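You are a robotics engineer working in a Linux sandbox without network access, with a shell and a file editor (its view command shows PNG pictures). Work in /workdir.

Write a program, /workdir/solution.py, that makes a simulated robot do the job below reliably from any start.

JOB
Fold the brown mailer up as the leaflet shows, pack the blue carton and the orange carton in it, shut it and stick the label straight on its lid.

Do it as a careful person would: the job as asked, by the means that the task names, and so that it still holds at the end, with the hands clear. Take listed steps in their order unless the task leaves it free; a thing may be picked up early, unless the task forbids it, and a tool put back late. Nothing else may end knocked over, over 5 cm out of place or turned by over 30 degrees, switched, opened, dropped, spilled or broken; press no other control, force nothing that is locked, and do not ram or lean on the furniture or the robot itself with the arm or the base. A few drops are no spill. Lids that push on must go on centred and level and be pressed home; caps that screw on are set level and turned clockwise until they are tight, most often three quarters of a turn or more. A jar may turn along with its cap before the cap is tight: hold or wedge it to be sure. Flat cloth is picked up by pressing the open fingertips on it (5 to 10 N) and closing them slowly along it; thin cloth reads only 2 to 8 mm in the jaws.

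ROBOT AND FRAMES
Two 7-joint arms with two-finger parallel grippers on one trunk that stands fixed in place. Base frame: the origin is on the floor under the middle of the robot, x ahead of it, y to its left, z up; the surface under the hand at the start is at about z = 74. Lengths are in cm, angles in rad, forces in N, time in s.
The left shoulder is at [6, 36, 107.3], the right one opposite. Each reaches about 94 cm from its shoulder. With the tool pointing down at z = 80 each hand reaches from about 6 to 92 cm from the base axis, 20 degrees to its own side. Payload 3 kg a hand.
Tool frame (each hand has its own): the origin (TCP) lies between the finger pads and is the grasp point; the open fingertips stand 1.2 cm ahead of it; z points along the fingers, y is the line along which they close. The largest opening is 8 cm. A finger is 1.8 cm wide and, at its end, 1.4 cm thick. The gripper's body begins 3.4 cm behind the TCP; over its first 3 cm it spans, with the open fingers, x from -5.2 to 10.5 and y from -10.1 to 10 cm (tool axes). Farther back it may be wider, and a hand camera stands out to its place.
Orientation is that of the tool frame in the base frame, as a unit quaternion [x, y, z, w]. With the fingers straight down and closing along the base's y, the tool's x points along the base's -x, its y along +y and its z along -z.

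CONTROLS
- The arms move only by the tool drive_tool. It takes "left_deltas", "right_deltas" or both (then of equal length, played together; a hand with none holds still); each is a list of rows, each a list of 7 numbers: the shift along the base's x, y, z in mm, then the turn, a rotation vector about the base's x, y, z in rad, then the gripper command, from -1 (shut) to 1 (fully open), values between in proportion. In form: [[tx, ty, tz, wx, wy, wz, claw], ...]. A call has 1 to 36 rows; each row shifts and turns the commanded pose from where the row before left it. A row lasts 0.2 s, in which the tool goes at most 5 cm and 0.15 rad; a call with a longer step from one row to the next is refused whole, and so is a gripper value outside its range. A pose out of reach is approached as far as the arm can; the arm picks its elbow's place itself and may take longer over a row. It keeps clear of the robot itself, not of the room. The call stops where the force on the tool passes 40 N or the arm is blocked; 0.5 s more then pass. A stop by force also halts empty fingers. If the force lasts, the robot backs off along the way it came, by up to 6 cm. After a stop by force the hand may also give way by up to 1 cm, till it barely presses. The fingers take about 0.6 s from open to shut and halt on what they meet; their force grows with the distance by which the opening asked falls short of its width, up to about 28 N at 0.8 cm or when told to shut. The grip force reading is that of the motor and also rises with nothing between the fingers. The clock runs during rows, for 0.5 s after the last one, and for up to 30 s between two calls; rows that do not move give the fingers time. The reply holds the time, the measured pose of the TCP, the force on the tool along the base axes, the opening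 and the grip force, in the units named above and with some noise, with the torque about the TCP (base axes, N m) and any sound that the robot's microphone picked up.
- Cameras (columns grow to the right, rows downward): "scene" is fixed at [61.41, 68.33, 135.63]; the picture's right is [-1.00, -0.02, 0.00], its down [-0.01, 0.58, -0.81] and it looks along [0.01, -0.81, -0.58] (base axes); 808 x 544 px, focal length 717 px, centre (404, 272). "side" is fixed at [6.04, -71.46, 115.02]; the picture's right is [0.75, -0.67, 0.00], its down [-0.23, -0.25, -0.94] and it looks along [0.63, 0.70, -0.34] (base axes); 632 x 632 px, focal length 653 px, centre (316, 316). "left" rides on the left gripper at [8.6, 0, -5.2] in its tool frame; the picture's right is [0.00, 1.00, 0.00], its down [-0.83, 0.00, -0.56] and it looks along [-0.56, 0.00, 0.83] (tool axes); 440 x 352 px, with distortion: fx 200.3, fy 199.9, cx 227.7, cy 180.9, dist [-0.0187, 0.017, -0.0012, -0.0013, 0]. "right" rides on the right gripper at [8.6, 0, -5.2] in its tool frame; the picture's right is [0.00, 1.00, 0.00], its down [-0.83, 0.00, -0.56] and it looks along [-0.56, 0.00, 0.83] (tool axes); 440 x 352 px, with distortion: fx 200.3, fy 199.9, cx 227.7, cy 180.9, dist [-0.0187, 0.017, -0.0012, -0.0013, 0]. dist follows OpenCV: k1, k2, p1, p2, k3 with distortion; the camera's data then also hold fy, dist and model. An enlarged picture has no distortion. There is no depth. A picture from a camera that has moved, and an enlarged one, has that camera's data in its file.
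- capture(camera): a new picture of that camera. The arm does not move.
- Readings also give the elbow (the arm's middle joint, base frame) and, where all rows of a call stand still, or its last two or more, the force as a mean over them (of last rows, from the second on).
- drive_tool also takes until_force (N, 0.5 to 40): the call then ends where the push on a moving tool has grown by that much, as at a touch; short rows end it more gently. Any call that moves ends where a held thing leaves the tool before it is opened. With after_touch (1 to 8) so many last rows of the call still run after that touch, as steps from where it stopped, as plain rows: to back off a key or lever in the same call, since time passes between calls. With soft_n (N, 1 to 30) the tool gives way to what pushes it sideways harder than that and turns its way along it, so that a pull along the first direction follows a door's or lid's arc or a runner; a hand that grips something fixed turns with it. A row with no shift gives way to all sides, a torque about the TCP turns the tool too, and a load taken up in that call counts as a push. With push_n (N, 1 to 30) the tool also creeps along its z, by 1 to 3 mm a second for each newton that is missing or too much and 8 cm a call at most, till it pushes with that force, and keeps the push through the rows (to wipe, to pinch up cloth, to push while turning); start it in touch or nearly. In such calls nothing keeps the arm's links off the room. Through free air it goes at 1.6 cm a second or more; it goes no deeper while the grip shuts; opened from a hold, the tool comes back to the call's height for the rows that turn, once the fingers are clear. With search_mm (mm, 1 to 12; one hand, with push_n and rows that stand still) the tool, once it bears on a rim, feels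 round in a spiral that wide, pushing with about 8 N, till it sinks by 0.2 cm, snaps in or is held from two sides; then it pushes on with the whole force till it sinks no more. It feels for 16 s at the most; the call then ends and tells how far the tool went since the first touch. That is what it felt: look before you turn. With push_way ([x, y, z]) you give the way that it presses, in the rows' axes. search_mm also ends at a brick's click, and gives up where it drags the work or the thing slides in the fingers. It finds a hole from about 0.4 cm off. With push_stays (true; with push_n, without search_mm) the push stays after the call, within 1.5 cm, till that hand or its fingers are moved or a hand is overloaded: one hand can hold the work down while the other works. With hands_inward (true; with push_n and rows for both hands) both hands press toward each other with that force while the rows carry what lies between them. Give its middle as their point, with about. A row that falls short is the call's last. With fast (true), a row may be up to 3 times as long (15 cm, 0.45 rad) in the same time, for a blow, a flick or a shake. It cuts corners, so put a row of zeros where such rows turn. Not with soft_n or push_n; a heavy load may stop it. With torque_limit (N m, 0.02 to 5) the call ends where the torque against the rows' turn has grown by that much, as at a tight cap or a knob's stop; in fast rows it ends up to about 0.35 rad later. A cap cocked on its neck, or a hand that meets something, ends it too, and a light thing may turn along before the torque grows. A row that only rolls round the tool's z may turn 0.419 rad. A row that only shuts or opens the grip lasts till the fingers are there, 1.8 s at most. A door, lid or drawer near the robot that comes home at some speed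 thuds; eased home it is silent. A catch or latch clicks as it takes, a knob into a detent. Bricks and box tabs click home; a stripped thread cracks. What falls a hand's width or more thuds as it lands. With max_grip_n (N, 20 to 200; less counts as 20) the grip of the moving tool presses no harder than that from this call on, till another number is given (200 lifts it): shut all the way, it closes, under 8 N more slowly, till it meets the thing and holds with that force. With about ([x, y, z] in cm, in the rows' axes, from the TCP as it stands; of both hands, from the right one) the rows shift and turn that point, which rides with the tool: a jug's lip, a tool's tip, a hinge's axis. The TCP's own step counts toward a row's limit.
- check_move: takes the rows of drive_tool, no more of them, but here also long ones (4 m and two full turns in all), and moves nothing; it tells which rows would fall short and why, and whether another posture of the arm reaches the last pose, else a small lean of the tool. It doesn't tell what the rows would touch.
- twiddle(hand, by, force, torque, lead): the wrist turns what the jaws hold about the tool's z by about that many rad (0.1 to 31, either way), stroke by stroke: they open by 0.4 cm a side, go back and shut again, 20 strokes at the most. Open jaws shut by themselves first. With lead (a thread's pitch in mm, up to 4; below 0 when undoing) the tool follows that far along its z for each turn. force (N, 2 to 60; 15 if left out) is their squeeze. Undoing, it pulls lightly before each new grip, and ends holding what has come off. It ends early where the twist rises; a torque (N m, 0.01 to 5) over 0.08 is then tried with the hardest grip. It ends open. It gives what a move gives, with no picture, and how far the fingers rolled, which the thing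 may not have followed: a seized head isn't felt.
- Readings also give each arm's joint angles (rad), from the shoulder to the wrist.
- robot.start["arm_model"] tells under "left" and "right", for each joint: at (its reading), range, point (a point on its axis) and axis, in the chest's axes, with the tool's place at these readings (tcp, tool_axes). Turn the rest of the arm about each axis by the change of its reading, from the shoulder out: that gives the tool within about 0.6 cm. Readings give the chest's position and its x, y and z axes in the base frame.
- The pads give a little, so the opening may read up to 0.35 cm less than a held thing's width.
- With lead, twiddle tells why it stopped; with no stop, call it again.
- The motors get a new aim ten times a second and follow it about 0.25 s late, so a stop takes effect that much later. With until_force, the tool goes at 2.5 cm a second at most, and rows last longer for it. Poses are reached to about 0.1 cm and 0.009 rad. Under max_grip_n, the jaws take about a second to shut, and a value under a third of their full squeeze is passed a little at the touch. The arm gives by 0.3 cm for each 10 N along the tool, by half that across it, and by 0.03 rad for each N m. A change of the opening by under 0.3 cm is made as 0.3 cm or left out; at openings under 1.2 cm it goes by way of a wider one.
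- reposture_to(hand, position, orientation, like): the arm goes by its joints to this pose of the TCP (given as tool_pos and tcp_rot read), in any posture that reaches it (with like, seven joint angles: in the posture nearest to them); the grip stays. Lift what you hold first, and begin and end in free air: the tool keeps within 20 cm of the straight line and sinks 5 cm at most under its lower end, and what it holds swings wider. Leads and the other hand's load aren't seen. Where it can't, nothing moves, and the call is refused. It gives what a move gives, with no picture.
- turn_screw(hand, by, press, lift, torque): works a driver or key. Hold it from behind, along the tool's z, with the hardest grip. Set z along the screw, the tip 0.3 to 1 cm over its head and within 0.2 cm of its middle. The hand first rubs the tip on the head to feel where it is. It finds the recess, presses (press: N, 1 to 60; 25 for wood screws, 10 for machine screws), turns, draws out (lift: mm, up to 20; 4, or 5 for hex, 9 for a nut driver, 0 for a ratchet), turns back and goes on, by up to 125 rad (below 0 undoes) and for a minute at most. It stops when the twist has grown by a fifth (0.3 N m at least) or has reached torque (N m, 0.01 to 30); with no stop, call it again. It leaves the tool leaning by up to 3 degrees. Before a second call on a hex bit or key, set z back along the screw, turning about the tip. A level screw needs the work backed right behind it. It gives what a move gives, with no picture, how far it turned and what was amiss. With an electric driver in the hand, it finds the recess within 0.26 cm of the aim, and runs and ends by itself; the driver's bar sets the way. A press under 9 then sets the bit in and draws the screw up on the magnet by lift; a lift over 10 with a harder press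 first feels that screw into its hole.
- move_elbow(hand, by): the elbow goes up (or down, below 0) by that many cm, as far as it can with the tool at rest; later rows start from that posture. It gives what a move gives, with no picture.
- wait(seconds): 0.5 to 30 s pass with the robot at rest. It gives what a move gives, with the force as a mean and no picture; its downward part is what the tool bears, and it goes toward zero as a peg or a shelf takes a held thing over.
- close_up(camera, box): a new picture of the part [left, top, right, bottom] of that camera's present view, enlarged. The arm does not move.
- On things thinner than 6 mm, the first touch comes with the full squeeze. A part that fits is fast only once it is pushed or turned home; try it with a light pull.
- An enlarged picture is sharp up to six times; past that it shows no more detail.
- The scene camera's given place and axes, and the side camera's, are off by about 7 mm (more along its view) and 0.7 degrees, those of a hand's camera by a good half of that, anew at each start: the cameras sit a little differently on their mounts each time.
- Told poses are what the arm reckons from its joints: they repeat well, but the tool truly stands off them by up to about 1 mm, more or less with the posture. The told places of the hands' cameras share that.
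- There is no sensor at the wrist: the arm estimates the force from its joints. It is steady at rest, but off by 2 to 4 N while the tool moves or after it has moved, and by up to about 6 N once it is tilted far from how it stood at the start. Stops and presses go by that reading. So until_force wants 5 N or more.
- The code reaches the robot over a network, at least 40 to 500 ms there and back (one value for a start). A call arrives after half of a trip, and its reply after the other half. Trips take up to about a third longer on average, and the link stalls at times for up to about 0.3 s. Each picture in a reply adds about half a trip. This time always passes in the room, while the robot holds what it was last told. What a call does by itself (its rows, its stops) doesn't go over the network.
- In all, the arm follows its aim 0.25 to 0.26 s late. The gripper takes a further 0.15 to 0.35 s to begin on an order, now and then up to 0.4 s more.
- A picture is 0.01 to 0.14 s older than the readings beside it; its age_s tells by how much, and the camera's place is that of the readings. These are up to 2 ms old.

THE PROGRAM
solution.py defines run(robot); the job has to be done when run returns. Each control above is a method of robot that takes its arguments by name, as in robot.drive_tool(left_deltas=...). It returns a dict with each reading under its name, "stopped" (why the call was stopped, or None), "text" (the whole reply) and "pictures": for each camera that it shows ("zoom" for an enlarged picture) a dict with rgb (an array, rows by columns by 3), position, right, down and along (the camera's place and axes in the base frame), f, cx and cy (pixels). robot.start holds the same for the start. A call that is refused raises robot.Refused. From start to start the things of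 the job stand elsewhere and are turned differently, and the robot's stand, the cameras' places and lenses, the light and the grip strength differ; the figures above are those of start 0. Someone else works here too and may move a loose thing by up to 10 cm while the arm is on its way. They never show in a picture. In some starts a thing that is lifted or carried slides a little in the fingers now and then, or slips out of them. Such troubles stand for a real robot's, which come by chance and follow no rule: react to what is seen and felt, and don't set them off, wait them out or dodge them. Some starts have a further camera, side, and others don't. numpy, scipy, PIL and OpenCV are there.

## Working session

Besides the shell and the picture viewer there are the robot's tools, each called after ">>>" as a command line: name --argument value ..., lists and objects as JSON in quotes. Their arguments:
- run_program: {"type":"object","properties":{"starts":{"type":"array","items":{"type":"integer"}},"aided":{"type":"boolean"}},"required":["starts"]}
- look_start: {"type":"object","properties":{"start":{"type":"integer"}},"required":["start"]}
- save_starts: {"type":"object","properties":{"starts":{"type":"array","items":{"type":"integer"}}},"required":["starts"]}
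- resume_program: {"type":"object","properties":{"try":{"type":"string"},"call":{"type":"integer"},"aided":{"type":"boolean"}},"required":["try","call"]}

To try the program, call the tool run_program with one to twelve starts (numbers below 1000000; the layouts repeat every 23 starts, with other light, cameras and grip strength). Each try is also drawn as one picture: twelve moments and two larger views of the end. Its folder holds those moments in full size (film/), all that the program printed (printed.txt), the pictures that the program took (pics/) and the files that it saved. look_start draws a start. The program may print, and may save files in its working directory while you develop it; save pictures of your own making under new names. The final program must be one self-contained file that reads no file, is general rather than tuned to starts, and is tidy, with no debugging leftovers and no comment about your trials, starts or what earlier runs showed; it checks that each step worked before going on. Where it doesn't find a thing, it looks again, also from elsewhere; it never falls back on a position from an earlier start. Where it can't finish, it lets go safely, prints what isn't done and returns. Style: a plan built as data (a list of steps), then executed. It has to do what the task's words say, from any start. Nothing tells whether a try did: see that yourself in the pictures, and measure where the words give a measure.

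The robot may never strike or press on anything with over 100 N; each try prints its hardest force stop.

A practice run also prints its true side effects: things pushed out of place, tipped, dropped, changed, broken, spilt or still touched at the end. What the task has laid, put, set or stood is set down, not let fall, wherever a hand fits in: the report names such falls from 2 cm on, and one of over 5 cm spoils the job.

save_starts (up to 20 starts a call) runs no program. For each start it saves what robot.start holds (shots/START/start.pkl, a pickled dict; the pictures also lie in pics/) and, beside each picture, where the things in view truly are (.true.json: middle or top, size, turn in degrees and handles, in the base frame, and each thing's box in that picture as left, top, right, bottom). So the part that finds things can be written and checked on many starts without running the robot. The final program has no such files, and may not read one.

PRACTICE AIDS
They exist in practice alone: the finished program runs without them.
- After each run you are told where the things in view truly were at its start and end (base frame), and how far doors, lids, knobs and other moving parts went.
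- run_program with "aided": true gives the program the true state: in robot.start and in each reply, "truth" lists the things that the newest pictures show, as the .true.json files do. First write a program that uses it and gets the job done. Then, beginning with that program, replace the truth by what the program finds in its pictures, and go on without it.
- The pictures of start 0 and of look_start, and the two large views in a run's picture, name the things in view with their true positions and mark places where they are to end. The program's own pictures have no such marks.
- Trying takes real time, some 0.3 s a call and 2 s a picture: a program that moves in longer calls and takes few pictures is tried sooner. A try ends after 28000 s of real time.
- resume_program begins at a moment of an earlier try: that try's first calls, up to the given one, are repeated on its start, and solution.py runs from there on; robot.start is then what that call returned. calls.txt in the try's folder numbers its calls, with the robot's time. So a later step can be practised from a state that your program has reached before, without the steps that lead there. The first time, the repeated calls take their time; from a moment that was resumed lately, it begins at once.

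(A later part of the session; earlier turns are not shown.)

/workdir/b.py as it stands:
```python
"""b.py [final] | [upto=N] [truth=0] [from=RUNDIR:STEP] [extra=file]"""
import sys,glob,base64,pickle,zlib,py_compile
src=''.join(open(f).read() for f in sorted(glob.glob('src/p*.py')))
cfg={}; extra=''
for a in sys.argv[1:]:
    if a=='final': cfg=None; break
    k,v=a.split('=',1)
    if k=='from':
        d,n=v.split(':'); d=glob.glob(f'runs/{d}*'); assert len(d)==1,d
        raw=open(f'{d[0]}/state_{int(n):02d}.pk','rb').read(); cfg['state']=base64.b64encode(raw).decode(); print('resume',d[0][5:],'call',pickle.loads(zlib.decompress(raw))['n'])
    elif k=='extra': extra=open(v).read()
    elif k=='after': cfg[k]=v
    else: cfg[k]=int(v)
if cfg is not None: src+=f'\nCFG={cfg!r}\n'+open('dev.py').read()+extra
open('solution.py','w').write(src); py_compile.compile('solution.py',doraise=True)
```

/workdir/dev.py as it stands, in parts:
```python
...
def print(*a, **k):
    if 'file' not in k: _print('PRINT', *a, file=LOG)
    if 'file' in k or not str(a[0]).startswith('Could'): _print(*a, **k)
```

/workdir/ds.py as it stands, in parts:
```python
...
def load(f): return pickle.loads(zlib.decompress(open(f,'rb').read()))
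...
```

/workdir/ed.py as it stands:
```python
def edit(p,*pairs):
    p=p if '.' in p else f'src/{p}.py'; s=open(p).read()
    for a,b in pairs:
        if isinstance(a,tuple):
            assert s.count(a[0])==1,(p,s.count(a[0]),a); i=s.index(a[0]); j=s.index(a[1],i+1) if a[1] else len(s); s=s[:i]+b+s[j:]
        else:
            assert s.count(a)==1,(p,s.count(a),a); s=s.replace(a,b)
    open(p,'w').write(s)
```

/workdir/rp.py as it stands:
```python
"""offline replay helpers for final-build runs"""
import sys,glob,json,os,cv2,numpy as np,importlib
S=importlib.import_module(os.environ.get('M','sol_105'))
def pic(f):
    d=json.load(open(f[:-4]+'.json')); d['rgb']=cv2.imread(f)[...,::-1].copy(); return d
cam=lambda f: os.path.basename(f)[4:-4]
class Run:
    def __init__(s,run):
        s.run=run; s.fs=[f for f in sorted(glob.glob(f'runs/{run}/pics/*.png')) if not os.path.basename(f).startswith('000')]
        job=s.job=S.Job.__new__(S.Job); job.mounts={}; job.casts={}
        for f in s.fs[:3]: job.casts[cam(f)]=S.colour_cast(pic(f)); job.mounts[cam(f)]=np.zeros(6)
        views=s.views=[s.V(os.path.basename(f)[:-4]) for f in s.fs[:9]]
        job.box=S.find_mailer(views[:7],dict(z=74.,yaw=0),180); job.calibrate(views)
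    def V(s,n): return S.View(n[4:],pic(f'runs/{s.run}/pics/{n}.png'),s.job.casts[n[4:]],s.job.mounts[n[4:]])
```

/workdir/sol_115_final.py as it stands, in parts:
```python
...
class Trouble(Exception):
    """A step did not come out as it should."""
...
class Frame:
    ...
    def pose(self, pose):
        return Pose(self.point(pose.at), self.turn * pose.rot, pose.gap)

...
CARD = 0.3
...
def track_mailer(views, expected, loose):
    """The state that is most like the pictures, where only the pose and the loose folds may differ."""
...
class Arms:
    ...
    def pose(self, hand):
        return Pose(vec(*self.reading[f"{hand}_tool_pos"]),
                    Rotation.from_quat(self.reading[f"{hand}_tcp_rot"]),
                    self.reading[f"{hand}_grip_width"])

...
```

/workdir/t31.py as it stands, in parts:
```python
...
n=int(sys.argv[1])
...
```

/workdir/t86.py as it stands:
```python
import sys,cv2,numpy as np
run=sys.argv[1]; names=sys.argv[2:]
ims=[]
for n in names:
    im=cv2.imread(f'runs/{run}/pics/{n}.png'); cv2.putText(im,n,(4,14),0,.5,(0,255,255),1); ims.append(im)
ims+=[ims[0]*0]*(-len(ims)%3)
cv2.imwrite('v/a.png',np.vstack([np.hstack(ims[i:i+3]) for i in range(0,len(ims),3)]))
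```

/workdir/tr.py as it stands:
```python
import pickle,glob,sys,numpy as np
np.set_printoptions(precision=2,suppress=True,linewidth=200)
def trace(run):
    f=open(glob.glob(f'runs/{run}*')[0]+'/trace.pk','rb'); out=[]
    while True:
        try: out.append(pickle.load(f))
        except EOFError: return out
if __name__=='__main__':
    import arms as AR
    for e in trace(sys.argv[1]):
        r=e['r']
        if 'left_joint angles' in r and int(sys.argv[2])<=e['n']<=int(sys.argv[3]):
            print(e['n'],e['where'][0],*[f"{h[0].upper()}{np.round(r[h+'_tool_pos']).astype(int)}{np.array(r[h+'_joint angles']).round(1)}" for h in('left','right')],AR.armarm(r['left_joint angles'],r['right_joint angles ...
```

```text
truly, at the start (base frame, cm): brown mailer middle [57.1, -19.0, 74.1], turned -47.0 degrees; blue carton middle [76.6, -35.7, 75.1], turned 106.0 degrees; brown mailer inside top [57.3, -18.7, 74.3], turned -47.0 degrees; orange carton middle [77.6, -45.3, 75.1], turned 121.0 degrees; label middle [79.9, 20.9, 81.5], turned -65.0 degrees; brown mailer right front ear middle [58.6, -32.3, 74.1], turned to -0.0 degrees (shut 90.0, open 0.0); brown mailer front wall middle [51.1, -24.4, 74.1], turned to 0.0 degrees (shut 90.0, open 0.0); brown mailer right outer wall middle [64.8, -27.5, 74.1], turned to -0.0 degrees (shut 90.0, open 0.0); brown mailer left front ear middle [43.9, -16.4, 74.1], turned to -0.0 degrees (shut 90.0, open 0.0); brown mailer right wall top middle [66.9, -29.7, 74.1], turned to 0.0 degrees (shut 90.0, open 0.0); brown mailer right inner wall middle [68.8, -31.8, 74.1], turned to 0.0 degrees (shut 90.0, open 0.0); brown mailer left outer wall middle [49.3, -10.5, 74.1], turned to -0.0 degrees (shut 90.0, open 0.0); brown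 mailer left inner wall middle [45.3, -6.2, 74.1], turned to 0.0 degrees (shut 90.0, open 0.0); brown mailer right back ear middle [70.2, -21.6, 74.1], turned to 0.0 degrees (shut 90.0, open 0.0); brown mailer back wall middle [63.0, -13.5, 74.1], turned to -0.0 degrees (shut 90.0, open 0.0); brown mailer left wall top middle [47.3, -8.3, 74.1], turned to 0.0 degrees (shut 90.0, open 0.0)
truly, at the end (base frame, cm): brown mailer middle [57.2, -5.0, 74.1], turned -90.0 degrees; blue carton middle [57.5, -0.6, 75.4], turned 89.0 degrees; brown mailer inside top [57.6, -5.0, 74.3], turned -90.0 degrees; orange carton middle [57.4, -7.5, 75.4], turned 90.0 degrees; label middle [57.4, -8.3, 79.4], turned -90.0 degrees; brown mailer right wall top middle [57.1, -13.5, 79.5], turned to 90.4 degrees (shut 90.0, open 0.0); brown mailer left wall top middle [57.2, 3.6, 79.5], turned to 90.1 degrees (shut 90.0, open 0.0); brown mailer right back ear middle [60.1, -13.5, 76.6], turned to 89.5 degrees (shut 90.0, open 0.0); brown mailer left back ear middle [60.2, 3.5, 76.6], turned to 89.5 degrees (shut 90.0, open 0.0); brown mailer right outer wall middle [57.1, -13.8, 76.8], turned to 89.5 degrees (shut 90.0, open 0.0); brown mailer left outer wall middle [57.2, 3.9, 76.8], turned to 89.5 degrees (shut 90.0, open 0.0); brown mailer right lid wing middle [57.2, -12.7, 77.3], turned to 88.8 degrees (shut 90.0, open 0.0); brown mailer right inner wall middle [57.1, -13.1, 76.8], turned to 88.9 degrees (shut 90.0, open 0.0); brown mailer left lid wing middle [57.2, 2.8, 77.3], turned to 88.8 degrees (shut 90.0, open 0.0); brown mailer left inner wall middle [57.2, 3.2, 76.8], turned to 89.1 degrees (shut 90.0, open 0.0); brown mailer right front ear middle [54.1, -13.5, 76.7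], turned to 89.5 degrees (shut 90.0, open 0.0)
truly, parts that move: brown mailer right front ear turns from 90 (shut) to 0 (open) degrees: -0 at the start, -51.1 to 143.7 on the way, 89.5 at the end; brown mailer front wall turns from 90 (shut) to 0 (open) degrees: 0 at the start, -0.3 to 153.1 on the way, 89.4 at the end; brown mailer right outer wall turns from 90 (shut) to 0 (open) degrees: -0 at the start, -0.5 to 90.5 on the way, 89.5 at the end; brown mailer left front ear turns from 90 (shut) to 0 (open) degrees: -0 at the start, -51.1 to 147.3 on the way, 89.5 at the end; brown mailer right wall top turns from 90 (shut) to 0 (open) degrees: 0 at the start, -0.4 to 98.4 on the way, 90.4 at the end; brown mailer right inner wall turns from 90 (shut) to 0 (open) degrees: 0 at the start, 0 to 99.8 on the way, 88.9 at the end; brown mailer left outer wall turns from 90 (shut) to 0 (open) degrees: -0 at the start, -0.1 to 90.6 on the way, 89.5 at the end; brown mailer left inner wall turns from 90 (shut) to 0 (open) degrees: 0 at the start, 0 to 99.3 on the way, 89.1 at the end
Could not fold and lock the left side this time: stopped in row 5 (left hand): the force on the tool passed its limit at 40 N (the readings are from after the stop); the commanded pose is now the measured one.
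The mailer is folded, packed, shut and labelled.

start 468: the program ran to its end; ended at 744 s after 343 calls; force stops 1, the hardest at 40 N; side effects: none; picture: runs/115_start468/film.png
truly, at the start (base frame, cm): brown mailer middle [67.8, -12.3, 74.1], turned -3.0 degrees; blue carton middle [68.2, -36.1, 75.1], turned -136.0 degrees; brown mailer inside top [67.8, -11.9, 74.3], turned -3.0 degrees; orange carton middle [57.6, -34.2, 75.1], turned 10.0 degrees; label middle [72.6, 34.2, 81.5], turned -109.0 degrees; brown mailer tuck flap middle [68.9, 11.1, 74.1], turned to -0.0 degrees (shut 90.0, open 0.0); brown mailer left front ear middle [56.6, -19.7, 74.1], turned to -0.0 degrees (shut 90.0, open 0.0); label feeder middle [76.9, 32.7, 77.7], turned -109.0 degrees; brown mailer lid middle [68.5, 3.6, 74.1], turned to -0.0 degrees (shut 90.0, open 0.0); brown mailer left lid wing middle [58.9, 4.1, 74.1], turned to 0.0 degrees (shut 90.0, open 0.0); brown mailer front wall middle [67.4, -20.4, 74.1], turned to 0.0 degrees (shut 90.0, open 0.0); brown mailer right lid wing middle [78.1, 3.2, 74.1], turned to 0.0 degrees (shut 90.0, open 0.0); brown mailer back wall middle [68.2, -4.3, 74.1], turned to -0.0 degrees (shut 90.0, open 0.0); brown mailer left back ear middle [57.3, -3.9, 74.1], turned to 0.0 degrees (shut 90.0, open 0.0); brown mailer left outer wall middle [56.3, -11.8, 74.1], turned to -0.0 degrees (shut 90.0, open 0.0); brown mailer left wall top middle [53.3, -11.7, 74.1], turned to -0.0 degrees (shut 90.0, open 0.0)
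truly, at the end (base frame, cm): brown mailer middle [57.1, 1.7, 74.1], turned -90.0 degrees; blue carton middle [57.6, 6.0, 75.4], turned 89.0 degrees; brown mailer inside top [57.5, 1.7, 74.3], turned -90.0 degrees; orange carton middle [57.3, -0.7, 75.4], turned -90.0 degrees; label middle [57.3, -1.3, 79.4], turned -91.0 degrees; brown mailer right wall top middle [57.1, -6.8, 79.5], turned to 89.8 degrees (shut 90.0, open 0.0); brown mailer left wall top middle [57.2, 10.3, 79.5], turned to 89.6 degrees (shut 90.0, open 0.0); label feeder middle [76.9, 32.7, 77.7], turned -109.0 degrees; brown mailer right back ear middle [60.1, -6.8, 76.6], turned to 89.5 degrees (shut 90.0, open 0.0); brown mailer left back ear middle [60.2, 10.2, 76.6], turned to 89.5 degrees (shut 90.0, open 0.0); brown mailer right outer wall middle [57.1, -7.1, 76.8], turned to 89.5 degrees (shut 90.0, open 0.0); brown mailer left outer wall middle [57.2, 10.6, 76.8], turned to 89.5 degrees (shut 90.0, open 0.0); brown mailer right lid wing middle [57.1, -6.0, 77.3], turned to 88.8 degrees (shut 90.0, open 0.0); brown mailer right inner wall middle [57.1, -6.4, 76.9], turned to 89.4 degrees (shut 90.0, open 0.0); brown mailer left lid wing middle [57.2, 9.5, 77.3], turned to 88.8 degrees (shut 90.0, open 0.0); brown mailer left inner wall middle [57.2, 9.9, 76.9], turned to 89.6 degrees (shut 90.0, open 0.0)
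truly, parts that move: brown mailer tuck flap turns from 90 (shut) to 0 (open) degrees: -0 at the start, -0 to 113.1 on the way, 88 at the end; brown mailer left front ear turns from 90 (shut) to 0 (open) degrees: -0 at the start, -28.4 to 147.6 on the way, 89.5 at the end; brown mailer lid turns from 90 (shut) to 0 (open) degrees: -0 at the start, -21.9 to 91.5 on the way, 91.5 at the end; brown mailer left lid wing turns from 90 (shut) to 0 (open) degrees: 0 at the start, 0 to 151.6 on the way, 88.8 at the end; brown mailer front wall turns from 90 (shut) to 0 (open) degrees: 0 at the start, -0.4 to 146.9 on the way, 89.3 at the end; brown mailer right lid wing turns from 90 (shut) to 0 (open) degrees: 0 at the start, -10.9 to 153.1 on the way, 88.8 at the end; brown mailer back wall turns from 90 (shut) to 0 (open) degrees: -0 at the start, -0 to 153.1 on the way, 91 at the end; brown mailer left back ear turns from 90 (shut) to 0 (open) degrees: 0 at the start, -46.9 to 149.6 on the way, 89.5 at the end
The mailer is folded, packed, shut and labelled.

start 469: the program ran to its end; ended at 884 s after 431 calls; force stops 0; side effects: none; picture: runs/115_start469/film.png
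truly, at the start (base frame, cm): brown mailer middle [67.0, -21.6, 74.1], turned 40.0 degrees; blue carton middle [61.9, -47.2, 75.1], turned -39.0 degrees; brown mailer inside top [66.7, -21.3, 74.3], turned 40.0 degrees; orange carton middle [77.8, -40.6, 75.1], turned 12.0 degrees; label middle [69.1, 9.8, 81.5], turned -121.0 degrees; brown mailer tuck flap middle [52.0, -3.5, 74.1], turned to -0.0 degrees (shut 90.0, open 0.0); brown mailer left inner wall middle [53.6, -32.7, 74.1], turned to 0.0 degrees (shut 90.0, open 0.0); brown mailer left wall top middle [55.8, -30.9, 74.1], turned to 0.0 degrees (shut 90.0, open 0.0); brown mailer lid middle [56.8, -9.3, 74.1], turned to -0.0 degrees (shut 90.0, open 0.0); brown mailer left lid wing middle [49.3, -15.4, 74.1], turned to 0.0 degrees (shut 90.0, open 0.0); brown mailer left front ear middle [63.7, -34.6, 74.1], turned to -0.0 degrees (shut 90.0, open 0.0); brown mailer left outer wall middle [58.1, -29.0, 74.1], turned to -0.0 degrees (shut 90.0, open 0.0); brown mailer right lid wing middle [64.1, -3.1, 74.1], turned to 0.0 degrees (shut 90.0, open 0.0); brown mailer left back ear middle [53.6, -22.4, 74.1], turned to 0.0 degrees (shut 90.0, open 0.0); brown mailer back wall middle [61.8, -15.4, 74.1], turned to -0.0 degrees (shut 90.0, open 0.0); label feeder middle [73.0, 7.5, 77.7], turned -121.0 degrees
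truly, at the end (base frame, cm): brown mailer middle [57.6, -8.9, 74.1], turned -90.0 degrees; blue carton middle [57.9, -5.0, 75.4], turned -90.0 degrees; brown mailer inside top [58.0, -8.9, 74.3], turned -90.0 degrees; orange carton middle [58.0, -11.5, 75.4], turned 91.0 degrees; label middle [57.9, -12.0, 79.4], turned -90.0 degrees; label feeder middle [73.0, 7.5, 77.7], turned -121.0 degrees; brown mailer left wall top middle [57.6, -0.3, 79.5], turned to 90.2 degrees (shut 90.0, open 0.0); brown mailer right wall top middle [57.6, -17.4, 79.4], turned to 91.2 degrees (shut 90.0, open 0.0); brown mailer left back ear middle [60.6, -0.4, 76.6], turned to 89.5 degrees (shut 90.0, open 0.0); brown mailer left outer wall middle [57.6, 0.0, 76.8], turned to 89.5 degrees (shut 90.0, open 0.0); brown mailer right back ear middle [60.6, -17.4, 76.6], turned to 89.5 degrees (shut 90.0, open 0.0); brown mailer right outer wall middle [57.6, -17.7, 76.8], turned to 89.5 degrees (shut 90.0, open 0.0); brown mailer left lid wing middle [57.7, -1.1, 77.3], turned to 88.8 degrees (shut 90.0, open 0.0); brown mailer left inner wall middle [57.6, -0.7, 76.8], turned to 89.0 degrees (shut 90.0, open 0.0); brown mailer right lid wing middle [57.7, -16.6, 77.3], turned to 88.8 degrees (shut 90.0, open 0.0); brown mailer right inner wall middle [57.6, -17.0, 76.8], turned to 88.1 degrees (shut 90.0, open 0.0)
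truly, parts that move: brown mailer tuck flap turns from 90 (shut) to 0 (open) degrees: -0 at the start, -0 to 111.2 on the way, 88 at the end; brown mailer left inner wall turns from 90 (shut) to 0 (open) degrees: 0 at the start, -1.5 to 99.3 on the way, 89 at the end; brown mailer left wall top turns from 90 (shut) to 0 (open) degrees: 0 at the start, -1.5 to 98.4 on the way, 90.2 at the end; brown mailer lid turns from 90 (shut) to 0 (open) degrees: -0 at the start, -20.3 to 91.5 on the way, 91.5 at the end; brown mailer left lid wing turns from 90 (shut) to 0 (open) degrees: 0 at the start, 0 to 153.6 on the way, 88.8 at the end; brown mailer left front ear turns from 90 (shut) to 0 (open) degrees: -0 at the start, -33.8 to 147.1 on the way, 89.5 at the end; brown mailer left outer wall turns from 90 (shut) to 0 (open) degrees: -0 at the start, -0.2 to 90.6 on the way, 89.5 at the end; brown mailer right lid wing turns from 90 (shut) to 0 (open) degrees: 0 at the start, -11 to 152.8 on the way, 88.8 at the end
Could not pack the orange carton this time: the carton is not in the fingers.
Could not pack the orange carton this time: the carton is not in the fingers.
The mailer is folded, packed, shut and labelled.

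start 470: the program ran to its end; ended at 885 s after 436 calls; force stops 0; side effects: none; picture: runs/115_start470/film.png
truly, at the start (base frame, cm): brown mailer middle [65.1, 1.3, 74.1], turned 53.0 degrees; blue carton middle [61.7, -25.6, 75.1], turned 168.0 degrees; brown mailer inside top [64.8, 1.5, 74.3], turned 53.0 degrees; orange carton middle [75.8, -23.2, 75.1], turned -102.0 degrees; label middle [85.4, 29.4, 81.5], turned -62.0 degrees; brown mailer right lid wing middle [58.0, 18.6, 74.1], turned to 0.0 degrees (shut 90.0, open 0.0); brown mailer right back ear middle [65.3, 14.7, 74.1], turned to 0.0 degrees (shut 90.0, open 0.0); brown mailer right inner wall middle [75.5, 15.3, 74.1], turned to 0.0 degrees (shut 90.0, open 0.0); brown mailer right wall top middle [73.8, 12.9, 74.1], turned to 0.0 degrees (shut 90.0, open 0.0); brown mailer right outer wall middle [72.0, 10.5, 74.1], turned to -0.0 degrees (shut 90.0, open 0.0); brown mailer lid middle [52.3, 10.8, 74.1], turned to -0.0 degrees (shut 90.0, open 0.0); brown mailer back wall middle [58.7, 6.1, 74.1], turned to -0.0 degrees (shut 90.0, open 0.0); brown mailer tuck flap middle [46.3, 15.3, 74.1], turned to -0.0 degrees (shut 90.0, open 0.0); label feeder middle [89.4, 31.6, 77.7], turned -62.0 degrees; brown mailer right front ear middle [78.0, 5.3, 74.1], turned to -0.0 degrees (shut 90.0, open 0.0); brown mailer left front ear middle [65.0, -12.1, 74.1], turned to -0.0 degrees (shut 90.0, open 0.0)
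truly, at the end (base frame, cm): brown mailer middle [58.4, 9.6, 74.1], turned -90.0 degrees; blue carton middle [58.7, 14.0, 75.4], turned 89.0 degrees; brown mailer inside top [58.8, 9.6, 74.3], turned -90.0 degrees; orange carton middle [58.8, 7.3, 75.4], turned -90.0 degrees; label middle [58.5, 6.7, 79.4], turned -90.0 degrees; brown mailer right wall top middle [58.4, 1.1, 79.5], turned to 89.8 degrees (shut 90.0, open 0.0); brown mailer left wall top middle [58.5, 18.2, 79.5], turned to 89.8 degrees (shut 90.0, open 0.0); brown mailer right back ear middle [61.4, 1.1, 76.6], turned to 89.5 degrees (shut 90.0, open 0.0); brown mailer right outer wall middle [58.4, 0.8, 76.8], turned to 89.5 degrees (shut 90.0, open 0.0); brown mailer left back ear middle [61.5, 18.1, 76.6], turned to 89.5 degrees (shut 90.0, open 0.0); brown mailer left outer wall middle [58.5, 18.5, 76.8], turned to 89.5 degrees (shut 90.0, open 0.0); brown mailer right lid wing middle [58.5, 1.9, 77.3], turned to 88.8 degrees (shut 90.0, open 0.0); brown mailer right inner wall middle [58.4, 1.5, 76.9], turned to 89.4 degrees (shut 90.0, open 0.0); brown mailer left lid wing middle [58.5, 17.4, 77.3], turned to 88.8 degrees (shut 90.0, open 0.0); brown mailer left inner wall middle [58.5, 17.8, 76.9], turned to 89.4 degrees (shut 90.0, open 0.0); brown mailer right front ear middle [55.3, 1.1, 76.7], turned to 89.5 degrees (shut 90.0, open 0.0)
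truly, parts that move: brown mailer right lid wing turns from 90 (shut) to 0 (open) degrees: 0 at the start, -10.3 to 153.4 on the way, 88.8 at the end; brown mailer right back ear turns from 90 (shut) to 0 (open) degrees: 0 at the start, -40.1 to 148.6 on the way, 89.5 at the end; brown mailer right inner wall turns from 90 (shut) to 0 (open) degrees: 0 at the start, 0 to 100 on the way, 89.4 at the end; brown mailer right wall top turns from 90 (shut) to 0 (open) degrees: 0 at the start, -0.5 to 99.1 on the way, 89.8 at the end; brown mailer right outer wall turns from 90 (shut) to 0 (open) degrees: -0 at the start, -0.1 to 90.5 on the way, 89.5 at the end; brown mailer lid turns from 90 (shut) to 0 (open) degrees: -0 at the start, -20.5 to 91.5 on the way, 91.5 at the end; brown mailer back wall turns from 90 (shut) to 0 (open) degrees: -0 at the start, -0 to 151.4 on the way, 91 at the end; brown mailer tuck flap turns from 90 (shut) to 0 (open) degrees: -0 at the start, -0.5 to 110.7 on the way, 88 at the end
Could not slide the mailer to the table's edge this time: stopped in row 26 (right hand): the force on the tool changed by as much as was asked; the commanded pose now lies on the row's line, as far along as the tool got.
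Could not pack the orange carton this time: the carton is not in the fingers.
Could not pack the orange carton this time: the carton is not in the fingers.
The mailer is folded, packed, shut and labelled.
```

```bash
cd /workdir; cat t97.py; python3 t97.py 115
```

```text
import sys,glob,os
from PIL import Image,ImageDraw
ds=sorted(glob.glob(f'runs/{sys.argv[1]}_*'))
o=Image.new('RGB',(1320,330*((len(ds)+3)//4)))
for i,d in enumerate(ds):
    f=sorted(glob.glob(d+'/pics/*_right.png'))[-1]
    im=Image.open(f).crop((150,130,320,300)).resize((330,330),Image.LANCZOS); ImageDraw.Draw(im).text((4,4),d[-3:],fill='yellow')
    o.paste(im,(i%4*330,i//4*330))
o.save('v/a.png')
```

View /workdir/v/a.png

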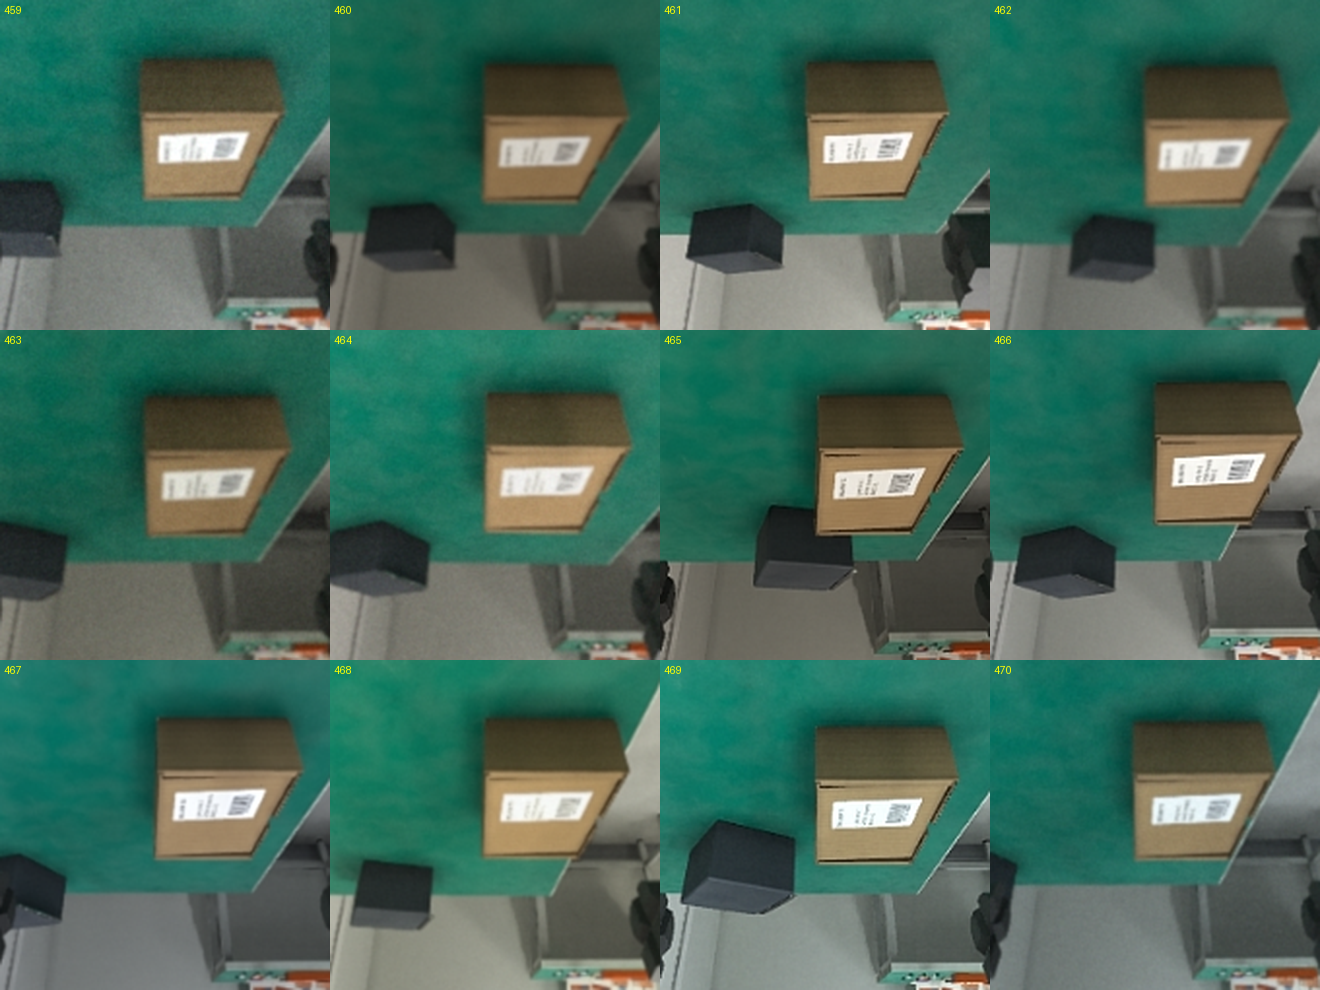

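```bash
cd /workdir; python3 - <<'E'
import glob,re
for d in sorted(glob.glob('runs/115_*'))+['runs/109_start441']:
    L=[l.split() for l in open(d+'/calls.txt')]; seq=''.join({'drive_tool':'d','capture':'c','reposture_to':'r'}.get(l[3],'?') for l in L); t=[float(l[1]) for l in L]
    ms=list(re.finditer(r'rrdc(d+)',seq))
    print(d[5:],[len(m[1]) for m in ms])
    for m in ms[2:]:
        a,b=m.span(1); dt=[t[i]-t[i-1] for i in range(a,b)]; base=dt[1]-1.6
        print('   ',a+1,' '.join(f'{x-base:.1f}' for x in dt))
E
```

```text
115_start459 [17, 14, 28, 26]
    179 2.9 1.6 2.2 4.2 2.4 3.6 2.4 1.9 2.4 6.4 2.6 4.0 5.2 1.3 2.0 1.2 4.2 1.6 3.4 1.4 1.8 3.4 1.4 3.5 1.8 2.0 2.0 4.5
    214 2.3 1.6 1.7 4.7 2.4 3.4 2.2 1.6 2.2 6.2 2.6 3.8 4.6 1.9 4.0 1.9 3.2 1.2 1.6 3.2 1.2 3.2 1.6 1.8 1.6 5.0
115_start460 [17, 14, 26, 26]
    165 2.4 1.6 2.1 4.0 2.2 3.4 2.2 1.6 2.5 6.2 2.4 3.8 4.6 1.9 4.0 1.4 3.2 1.2 1.6 3.2 1.2 2.8 1.7 1.8 1.6 4.2
    198 2.3 1.6 1.9 4.5 2.3 3.3 2.1 1.5 2.2 6.1 2.3 3.8 4.5 1.3 3.9 1.7 3.1 1.1 1.5 3.1 1.1 2.5 1.6 1.6 1.6 4.1
115_start461 [17, 14, 26, 26]
    166 2.6 1.6 2.1 4.2 2.3 3.4 2.5 1.7 2.2 6.3 2.5 4.0 4.7 1.4 4.6 2.4 3.2 1.3 1.7 3.2 1.3 2.9 1.7 1.9 1.7 4.2
    199 2.4 1.6 2.0 4.6 2.3 3.4 2.2 1.6 2.2 6.2 2.5 3.8 4.6 1.4 4.5 1.8 3.2 1.3 1.5 3.2 1.2 2.8 1.6 1.8 1.6 4.3
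115_start462 [17, 14, 26, 26]
    166 2.5 1.6 2.8 4.1 3.0 3.5 2.2 1.7 2.5 6.3 2.4 4.0 4.6 1.5 4.1 2.2 3.3 1.3 1.7 3.2 1.3 2.7 1.7 1.8 1.7 4.4
    200 2.4 1.6 2.0 4.6 2.4 3.3 2.2 1.6 2.9 6.1 3.2 3.7 5.1 1.5 4.1 2.2 3.1 1.2 1.5 3.2 1.2 3.2 1.6 1.5 1.6 4.1
115_start463 [17, 14, 26, 26]
    167 2.5 1.6 2.7 4.0 3.0 4.1 2.2 1.6 2.2 6.2 2.3 3.8 4.6 1.8 2.5 1.6 3.1 1.2 1.6 3.1 1.2 3.5 1.5 1.6 1.6 4.1
    200 2.9 1.6 2.0 4.7 2.4 3.5 2.3 1.7 2.2 6.4 2.5 3.9 5.2 1.5 4.5 1.5 3.2 1.3 1.7 3.2 1.3 3.1 1.6 1.9 1.7 4.3
115_start464 [17, 14, 26, 26]
    168 2.4 1.6 1.7 4.0 2.2 3.3 2.2 1.6 2.3 6.2 2.4 3.7 4.6 1.4 4.0 1.7 3.2 1.2 1.5 3.2 1.2 2.4 1.6 1.6 1.5 4.2
    201 2.7 1.6 2.1 4.7 2.6 3.4 2.3 1.7 2.2 6.3 2.6 3.9 4.7 1.5 4.0 1.9 3.3 1.3 1.6 3.3 1.3 2.8 1.7 2.3 1.7 4.5
115_start465 [17, 14, 26, 26]
    165 2.6 1.6 2.8 4.0 2.4 3.4 2.2 1.7 2.2 6.3 3.1 4.0 4.7 1.4 4.0 1.4 3.2 1.3 1.6 3.2 1.2 3.1 1.7 1.8 1.7 4.2
    199 2.2 1.6 1.8 4.7 2.4 3.4 2.2 1.7 2.2 6.2 2.5 3.8 5.1 1.5 4.0 1.8 3.2 1.3 1.6 3.2 1.2 3.1 1.6 1.8 1.6 4.3
115_start466 [17, 14, 26, 26]
    180 2.0 1.6 1.9 4.0 2.9 4.1 2.2 1.5 2.2 6.1 2.4 3.7 4.6 1.9 3.9 1.8 3.2 1.1 1.5 3.2 1.2 2.7 1.6 1.7 1.6 4.1
    214 2.5 1.6 1.9 4.6 2.5 3.5 2.2 1.7 2.7 6.3 2.5 3.8 4.7 1.4 4.1 2.3 3.2 1.3 1.6 3.3 1.2 2.7 1.6 1.7 1.6 4.3
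115_start467 [17, 14, 33, 26, 26]
    138 2.0 1.6 2.6 4.0 2.8 3.3 2.2 1.5 2.1 6.1 2.3 3.7 4.5 1.3 4.8 0.9 1.5 3.1 1.1 1.7 1.7 2.6 2.5 1.5 3.2 2.6 1.7 1.6 1.9 1.9 1.5 1.7 4.1
    179 2.1 1.6 2.8 4.0 2.2 3.4 2.2 1.6 3.0 6.2 2.4 3.8 4.6 1.4 4.1 1.8 3.2 1.2 1.6 3.2 1.2 3.5 1.6 1.8 1.7 4.2
    213 2.4 1.6 2.1 4.6 2.5 3.4 2.2 1.6 2.2 6.2 2.4 3.8 4.6 1.4 4.5 1.9 3.2 1.2 1.6 3.2 1.2 3.4 1.6 1.7 1.6 4.2
115_start468 [17, 14, 26, 26]
    139 2.4 1.6 2.0 4.0 2.9 4.2 2.2 1.6 2.3 6.3 2.5 4.0 4.7 1.3 2.2 1.6 3.2 1.2 1.6 3.2 1.2 2.7 1.6 1.8 1.7 4.4
    172 2.4 1.6 2.0 4.6 2.4 3.4 2.2 1.6 2.2 6.2 2.4 3.8 4.6 1.4 4.0 1.8 3.3 1.2 1.6 3.2 1.2 2.9 1.6 1.8 1.6 4.4
115_start469 [17, 14, 26, 26]
    191 2.3 1.6 2.6 3.9 2.2 3.4 2.2 1.5 3.0 6.2 2.3 3.8 4.6 1.4 4.0 1.4 3.2 1.1 1.6 3.2 1.2 3.4 1.6 1.8 1.6 4.2
    225 2.6 1.6 2.0 4.6 2.3 3.4 2.2 1.6 2.2 6.2 2.4 3.7 5.1 1.4 4.0 1.4 3.2 1.1 1.6 3.2 1.2 2.8 1.5 1.8 1.6 4.4
115_start470 [17, 14, 26, 28]
    199 2.2 1.6 2.1 4.0 2.3 3.5 2.2 1.7 2.2 6.3 2.4 3.9 4.7 1.4 4.1 1.9 3.3 1.2 1.7 3.2 1.3 3.3 1.6 1.7 1.6 4.3
    232 2.3 1.6 2.0 4.5 2.4 3.4 2.1 1.6 2.1 6.2 2.3 3.8 5.0 0.9 2.0 1.5 3.9 1.4 3.1 1.7 1.5 3.2 1.2 3.3 1.6 1.7 1.6 4.2
109_start441 [17, 14, 26, 26]
    168 2.5 1.6 2.2 4.0 2.3 3.4 2.2 1.7 2.2 6.2 2.4 3.8 4.7 1.4 4.0 2.3 3.2 1.2 1.7 3.2 1.3 3.4 1.7 1.8 1.6 4.4
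    201 3.3 1.6 2.0 4.6 2.4 3.5 2.2 1.6 2.2 6.2 2.4 3.9 5.1 1.4 4.0 1.5 3.2 1.2 1.6 3.2 1.2 2.9 1.7 1.8 1.6 4.2
```

```bash
cd /workdir; cat > t98.py <<'E'
import os; os.environ['M']='sol_115_final'; os.environ['OMP_NUM_THREADS']='1'
import glob,re,sys,numpy as np,json
from rp import *
from multiprocessing import Pool
def one(d):
    run=d[5:]; L=[l.split() for l in open(d+'/calls.txt')]; seq=''.join({'drive_tool':'d','capture':'c','reposture_to':'r'}.get(l[3],'?') for l in L)
    ms=[m for m in re.finditer(r'rrdc(d+)',seq) if len(m[1])>=24]; k=seq[:ms[0].start()].count('c')
    r=Run(run); fs=[os.path.basename(f)[:-4] for f in r.fs]; names=fs[k-2:k]; views=[r.V(n) for n in names]
    y=(views[0].position[1]+views[1].position[1])/2 if hasattr(views[0],'position') else np.mean([json.load(open(f'{d}/pics/{n}.json'))['position'][1] for n in names])
    box=dict(x=58,y=y,z=74.,yaw=-90,front=85,back=79,lid=0,**{f'{s} {e} ear':86 for s in('left','right') for e in('front','back')})
    loose=[n for n in S.PANELS if n in box]
    for _ in range(2): box,m=S.track_mailer(views,box,loose)
    return run,names,round(m,2),' '.join(f"{''.join(w[0] for w in n.split())}={box[n]:.0f}" for n in ['front','back','lid','left front ear','left back ear','right front ear','right back ear']),f"({box['x']:.1f},{box['y']:.1f},{box['yaw']:.0f})"
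if __name__=='__main__':
    with Pool(8) as p:
        for o in p.map(one,sorted(glob.glob('runs/110_*')+glob.glob('runs/115_*'))): print(*o)
E
nproc; time python3 t98.py; python3 - <<'E'
import glob,re,numpy as np
P=np.array([6.2,2.4,3.8,4.6])
for d in sorted(glob.glob('runs/092_*')+glob.glob('runs/100_*')+glob.glob('runs/104_*')+glob.glob('runs/109_*')):
    t=np.array([float(l.split()[1]) for l in open(d+'/calls.txt')]); dt=np.diff(t); out=[]
    for i in range(len(dt)-8):
        e=dt[i:i+4]-P
        if np.abs(e-np.median(e)).max()<.85 and abs(np.median(e))<.6 and dt[i+4]<2.6 and dt[i-1]<3.6: out.append(round(dt[i+5]-np.median(e),1))
    print(d[5:8],d[-3:],*out,end=' | ')
E
```

```text
2
110_start448 ['209_left', '210_right'] 0.81 f=82 b=80 l=-2 lfe=82 lbe=80 rfe=82 rbe=83 (58.8,-8.0,-90)
110_start449 ['189_left', '190_right'] 0.79 f=81 b=80 l=-1 lfe=81 lbe=82 rfe=85 rbe=86 (57.4,-14.0,-89)
110_start450 ['230_left', '231_right'] 0.82 f=80 b=79 l=-1 lfe=82 lbe=82 rfe=82 rbe=85 (59.1,-12.0,-89)
110_start451 ['229_left', '230_right'] 0.79 f=84 b=80 l=-0 lfe=85 lbe=82 rfe=85 rbe=86 (58.5,-8.1,-90)
110_start452 ['213_left', '214_right'] 0.78 f=81 b=80 l=-1 lfe=85 lbe=82 rfe=90 rbe=83 (58.1,-4.0,-87)
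110_start453 ['210_left', '211_right'] 0.79 f=81 b=80 l=-1 lfe=82 lbe=82 rfe=86 rbe=85 (57.7,-14.0,-89)
110_start454 ['252_left', '253_right'] 0.8 f=82 b=80 l=-1 lfe=86 lbe=78 rfe=86 rbe=83 (59.3,6.1,-88)
110_start455 ['235_left', '236_right'] 0.83 f=81 b=80 l=-0 lfe=85 lbe=85 rfe=85 rbe=82 (61.4,8.5,-89)
110_start456 ['201_left', '202_right'] 0.79 f=83 b=81 l=-1 lfe=85 lbe=82 rfe=81 rbe=81 (57.3,-23.8,-89)
110_start457 ['233_left', '235_right'] 0.79 f=81 b=82 l=-1 lfe=81 lbe=78 rfe=67 rbe=87 (59.9,-7.0,-88)
110_start458 ['195_left', '196_right'] 0.79 f=81 b=80 l=-1 lfe=81 lbe=82 rfe=78 rbe=81 (57.3,-7.9,-90)
115_start459 ['211_left', '212_right'] 0.81 f=82 b=82 l=-1 lfe=81 lbe=78 rfe=79 rbe=84 (58.5,8.1,-90)
115_start460 ['194_left', '195_right'] 0.8 f=80 b=81 l=-2 lfe=79 lbe=82 rfe=82 rbe=82 (57.2,-8.0,-90)
115_start461 ['194_left', '195_right'] 0.78 f=81 b=81 l=-3 lfe=82 lbe=82 rfe=82 rbe=82 (57.3,4.1,-90)
115_start462 ['195_left', '196_right'] 0.81 f=81 b=81 l=-2 lfe=82 lbe=85 rfe=79 rbe=79 (58.8,-8.1,-90)
115_start463 ['198_left', '199_right'] 0.79 f=79 b=82 l=-1 lfe=82 lbe=82 rfe=82 rbe=82 (58.5,8.0,-90)
115_start464 ['195_left', '196_right'] 0.8 f=81 b=81 l=-1 lfe=83 lbe=85 rfe=79 rbe=79 (57.2,-8.0,-90)
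115_start465 ['196_left', '197_right'] 0.8 f=80 b=80 l=-1 lfe=79 lbe=84 rfe=81 rbe=87 (58.9,-24.0,-90)
115_start466 ['210_left', '211_right'] 0.81 f=80 b=81 l=-2 lfe=81 lbe=80 rfe=85 rbe=86 (58.6,-10.2,-90)
115_start467 ['163_left', '164_right'] 0.81 f=82 b=80 l=-1 lfe=82 lbe=82 rfe=78 rbe=84 (58.5,-7.9,-90)
115_start468 ['164_left', '165_right'] 0.81 f=78 b=81 l=-1 lfe=86 lbe=81 rfe=81 rbe=79 (57.1,2.1,-91)
115_start469 ['223_left', '224_right'] 0.82 f=80 b=80 l=-1 lfe=82 lbe=84 rfe=82 rbe=85 (57.0,-24.2,-90)
115_start470 ['228_left', '229_right'] 0.82 f=79 b=79 l=-1 lfe=81 lbe=78 rfe=84 rbe=81 (58.6,9.8,-90)
092 400 3.9 1.6 | 092 401 4.1 4.1 | 092 402 4.2 | 092 403 4.1 1.6 | 092 404 4.5 4.2 | 092 405 4.1 | 092 406 4.7 4.7 | 092 407 4.1 4.2 | 092 408 4.0 4.5 | 092 409 4.7 4.1 | 092 410 | 092 411 4.1 | 100 424 1.5 | 100 425 4.5 | 100 426 | 100 427 | 100 428 2.1 3.9 | 100 429 4.0 4.1 | 100 430 4.1 4.5 | 100 431 4.1 1.2 | 100 432 4.9 | 100 433 4.1 | 100 434 1.1 4.1 | 100 435 2.1 | 104 412 4.1 1.8 | 104 413 4.2 | 104 414 4.1 | 104 415 4.6 4.6 | 104 416 4.2 4.2 | 104 417 4.2 4.2 | 104 418 | 104 419 4.1 | 104 420 4.0 4.1 | 104 421 4.1 1.3 | 104 422 4.0 | 104 423 4.2 4.0 | 109 436 4.1 4.0 | 109 437 4.0 3.9 | 109 438 3.9 4.0 | 109 439 4.0 1.4 | 109 440 4.8 4.0 | 109 441 4.0 3.9 | 109 442 3.9 4.0 | 109 443 4.0 4.0 | 109 444 1.8 4.6 | 109 445 4.0 4.1 | 109 446 4.0 4.0 | 109 447 3.9 1.3 | 
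real	1m21.233s
user	2m38.821s
sys	0m0.653s
```

```bash
cd /workdir; ls runs/115_start467/pics | grep png | tr '\n' ' ' | cut -c300-900; ls runs/115_start467/film; sed -n '136,180p' runs/115_start467/calls.txt | tr '\n' ';'; python3 - <<'E'
import glob,os,subprocess
fs=[os.path.basename(f)[:-4] for f in sorted(glob.glob('runs/115_start467/pics/*.png'))]; i=fs.index('163_left')
subprocess.run(['python3','t86.py','115_start467',*fs[i:i+9]])
E
```

```text
57_left.png 078_left.png 079_right.png 082_left.png 095_left.png 096_right.png 099_right.png 108_left.png 109_right.png 113_left.png 138_left.png 139_right.png 143_right.png 163_left.png 164_right.png 169_right.png 209_left.png 210_right.png 215_right.png 247_left.png 248_right.png 252_left.png 282_left.png 283_right.png 286_right.png 292_left.png 301_left.png 302_right.png 305_right.png 311_left.png 319_left.png 320_right.png 322_right.png 334_left.png 335_right.png 337_left.png 349_left.png 350_right.png 352_right.png 361_left.png 362_right.png 364_left.png 372_left.png 373_right.png 375_left
00_0s.png
01_34s.png
02_63s.png
03_106s.png
04_147s.png
05_208s.png
06_259s.png
07_358s.png
08_443s.png
09_614s.png
10_720s.png
11_839s.png
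136 307.2 s drive_tool;137 307.3 s capture;138 309.2 s drive_tool;139 310.7 s drive_tool;140 313.2 s drive_tool;141 317.1 s drive_tool;142 319.8 s drive_tool;143 323.0 s drive_tool;144 325.1 s drive_tool;145 326.5 s drive_tool;146 328.5 s drive_tool;147 334.5 s drive_tool;148 336.7 s drive_tool;149 340.3 s drive_tool;150 344.7 s drive_tool;151 345.9 s drive_tool;152 350.6 s drive_tool;153 351.4 s drive_tool;154 352.8 s drive_tool;155 355.8 s drive_tool;156 356.8 s drive_tool;157 358.4 s drive_tool;158 360.0 s drive_tool;159 362.5 s drive_tool;160 364.9 s drive_tool;161 366.3 s drive_tool;162 369.4 s drive_tool;163 371.9 s drive_tool;164 373.5 s drive_tool;165 375.0 s drive_tool;166 376.8 s drive_tool;167 378.6 s drive_tool;168 380.0 s drive_tool;169 381.6 s drive_tool;170 385.6 s drive_tool;171 386.9 s reposture_to;172 388.7 s reposture_to;173 388.8 s capture;174 389.0 s capture;175 395.1 s reposture_to;176 397.1 s reposture_to;177 399.3 s drive_tool;178 399.4 s capture;179 401.3 s drive_tool;180 402.7 s drive_tool;
```

View /workdir/v/a.png

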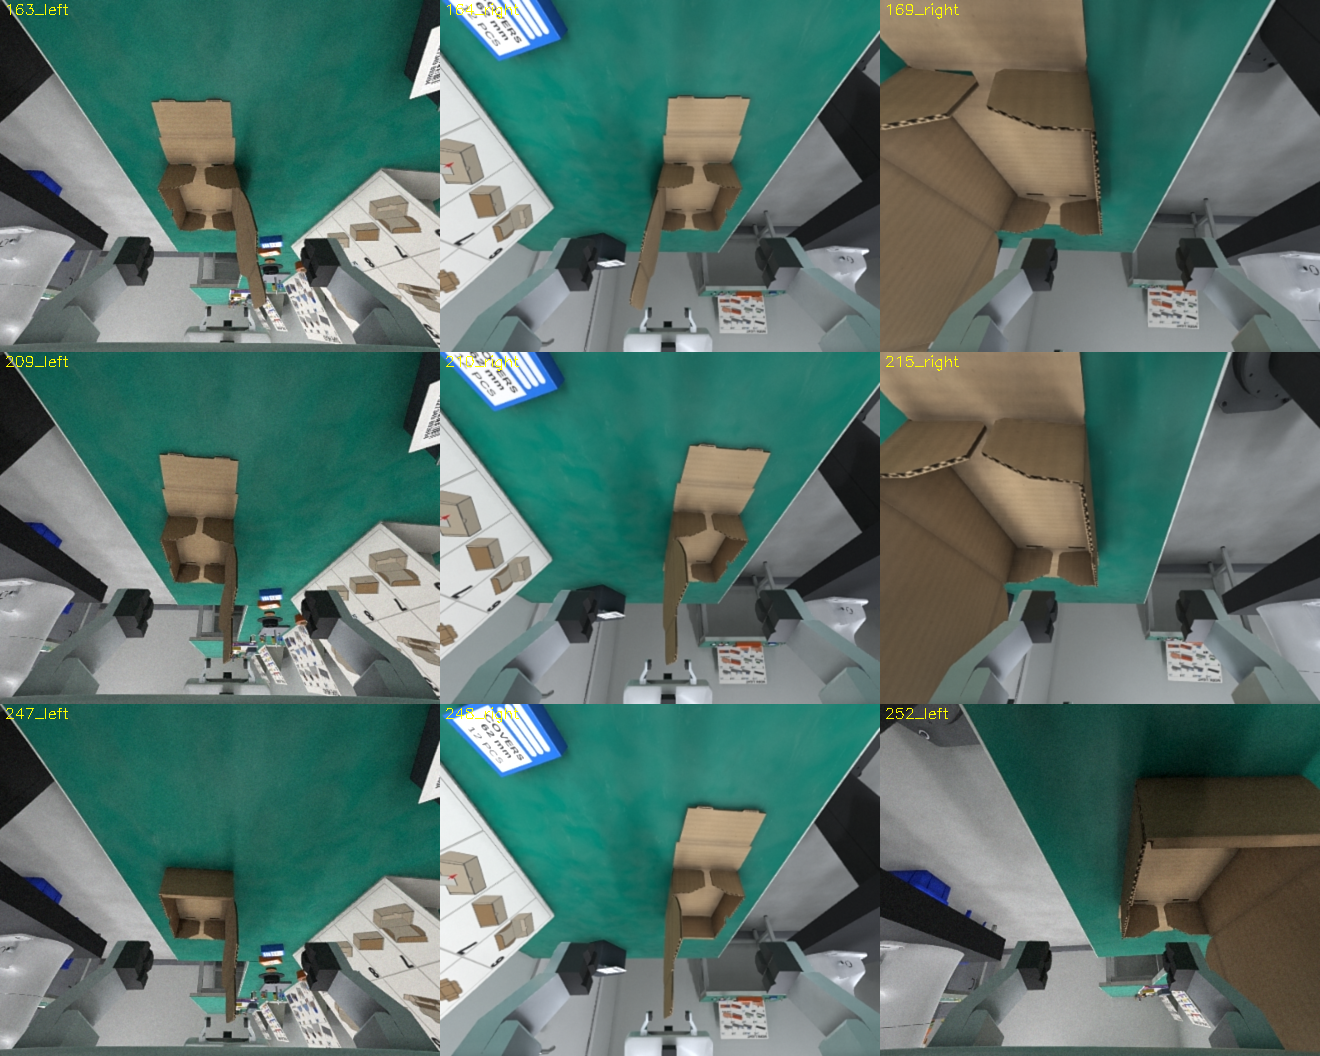

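```bash
cd /workdir; python3 - <<'E'
import glob,re,pickle,collections
from tr import trace
out=collections.Counter()
for f in sorted(glob.glob('runs/*/trace.pk')):
    run=f.split('/')[1]
    if not run[:3].isdigit() or int(run[:3])<83: continue
    try: T=trace(run)
    except Exception as e: continue
    for i,e in enumerate(T):
        if e['where'] and e['where'][0].startswith('press_side') and 'push_n' in e['kw']:
            # rocking result = last call before the gap move
            h='left' if 'left_deltas' in e['kw'] else 'right'
            j=i-1; w=T[j]['where'][0]
            while T[j]['where'][0]==w: j-=1
            if 'push_n' in T[j-1]['kw'] or 'push_n' in T[j]['kw']: continue
            click=any('click' in str(x['r'].get('heard')) for x in T[j-2:i+3])
            out[round(T[j]['r'][h+'_grip_width'],2),click,str(T[j]['r']['stopped'])[:0] or ('limit' in str(T[j]['r']['stopped']))]+=1
            if T[j]['r'][h+'_grip_width']<.65 or not click: print(run,T[j]['n'],h,T[j]['r'][h+'_grip_width'],click)
for k in sorted(out): print(k,out[k])
E
```

```text
114_start439 27 right 0.31 False
114_start439 36 right 0.4 False
(0.31, False, False) 1
(0.4, False, False) 1
(0.9, True, False) 1
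(0.91, True, False) 6
(0.92, True, False) 32
(0.93, True, False) 20
(0.94, True, False) 8
(0.95, True, False) 1
```

```bash
cd /workdir; python3 - <<'E'
from ed import edit
edit('p8',('''speed=1, spin=9)
        for gap in (0.7, 1.4):''','''speed=1, spin=9)
        if self.arms.pose(hand).gap < 2 * CARD:
            raise Trouble("the doubled wall is not between the fingers")
        for gap in (0.7, 1.4):'''))
E
python3 b.py final; diff sol_115_final.py solution.py; cp solution.py sol_116_final.py
```

```text
1627a1628,1629
>         if self.arms.pose(hand).gap < 2 * CARD:
>             raise Trouble("the doubled wall is not between the fingers")
```

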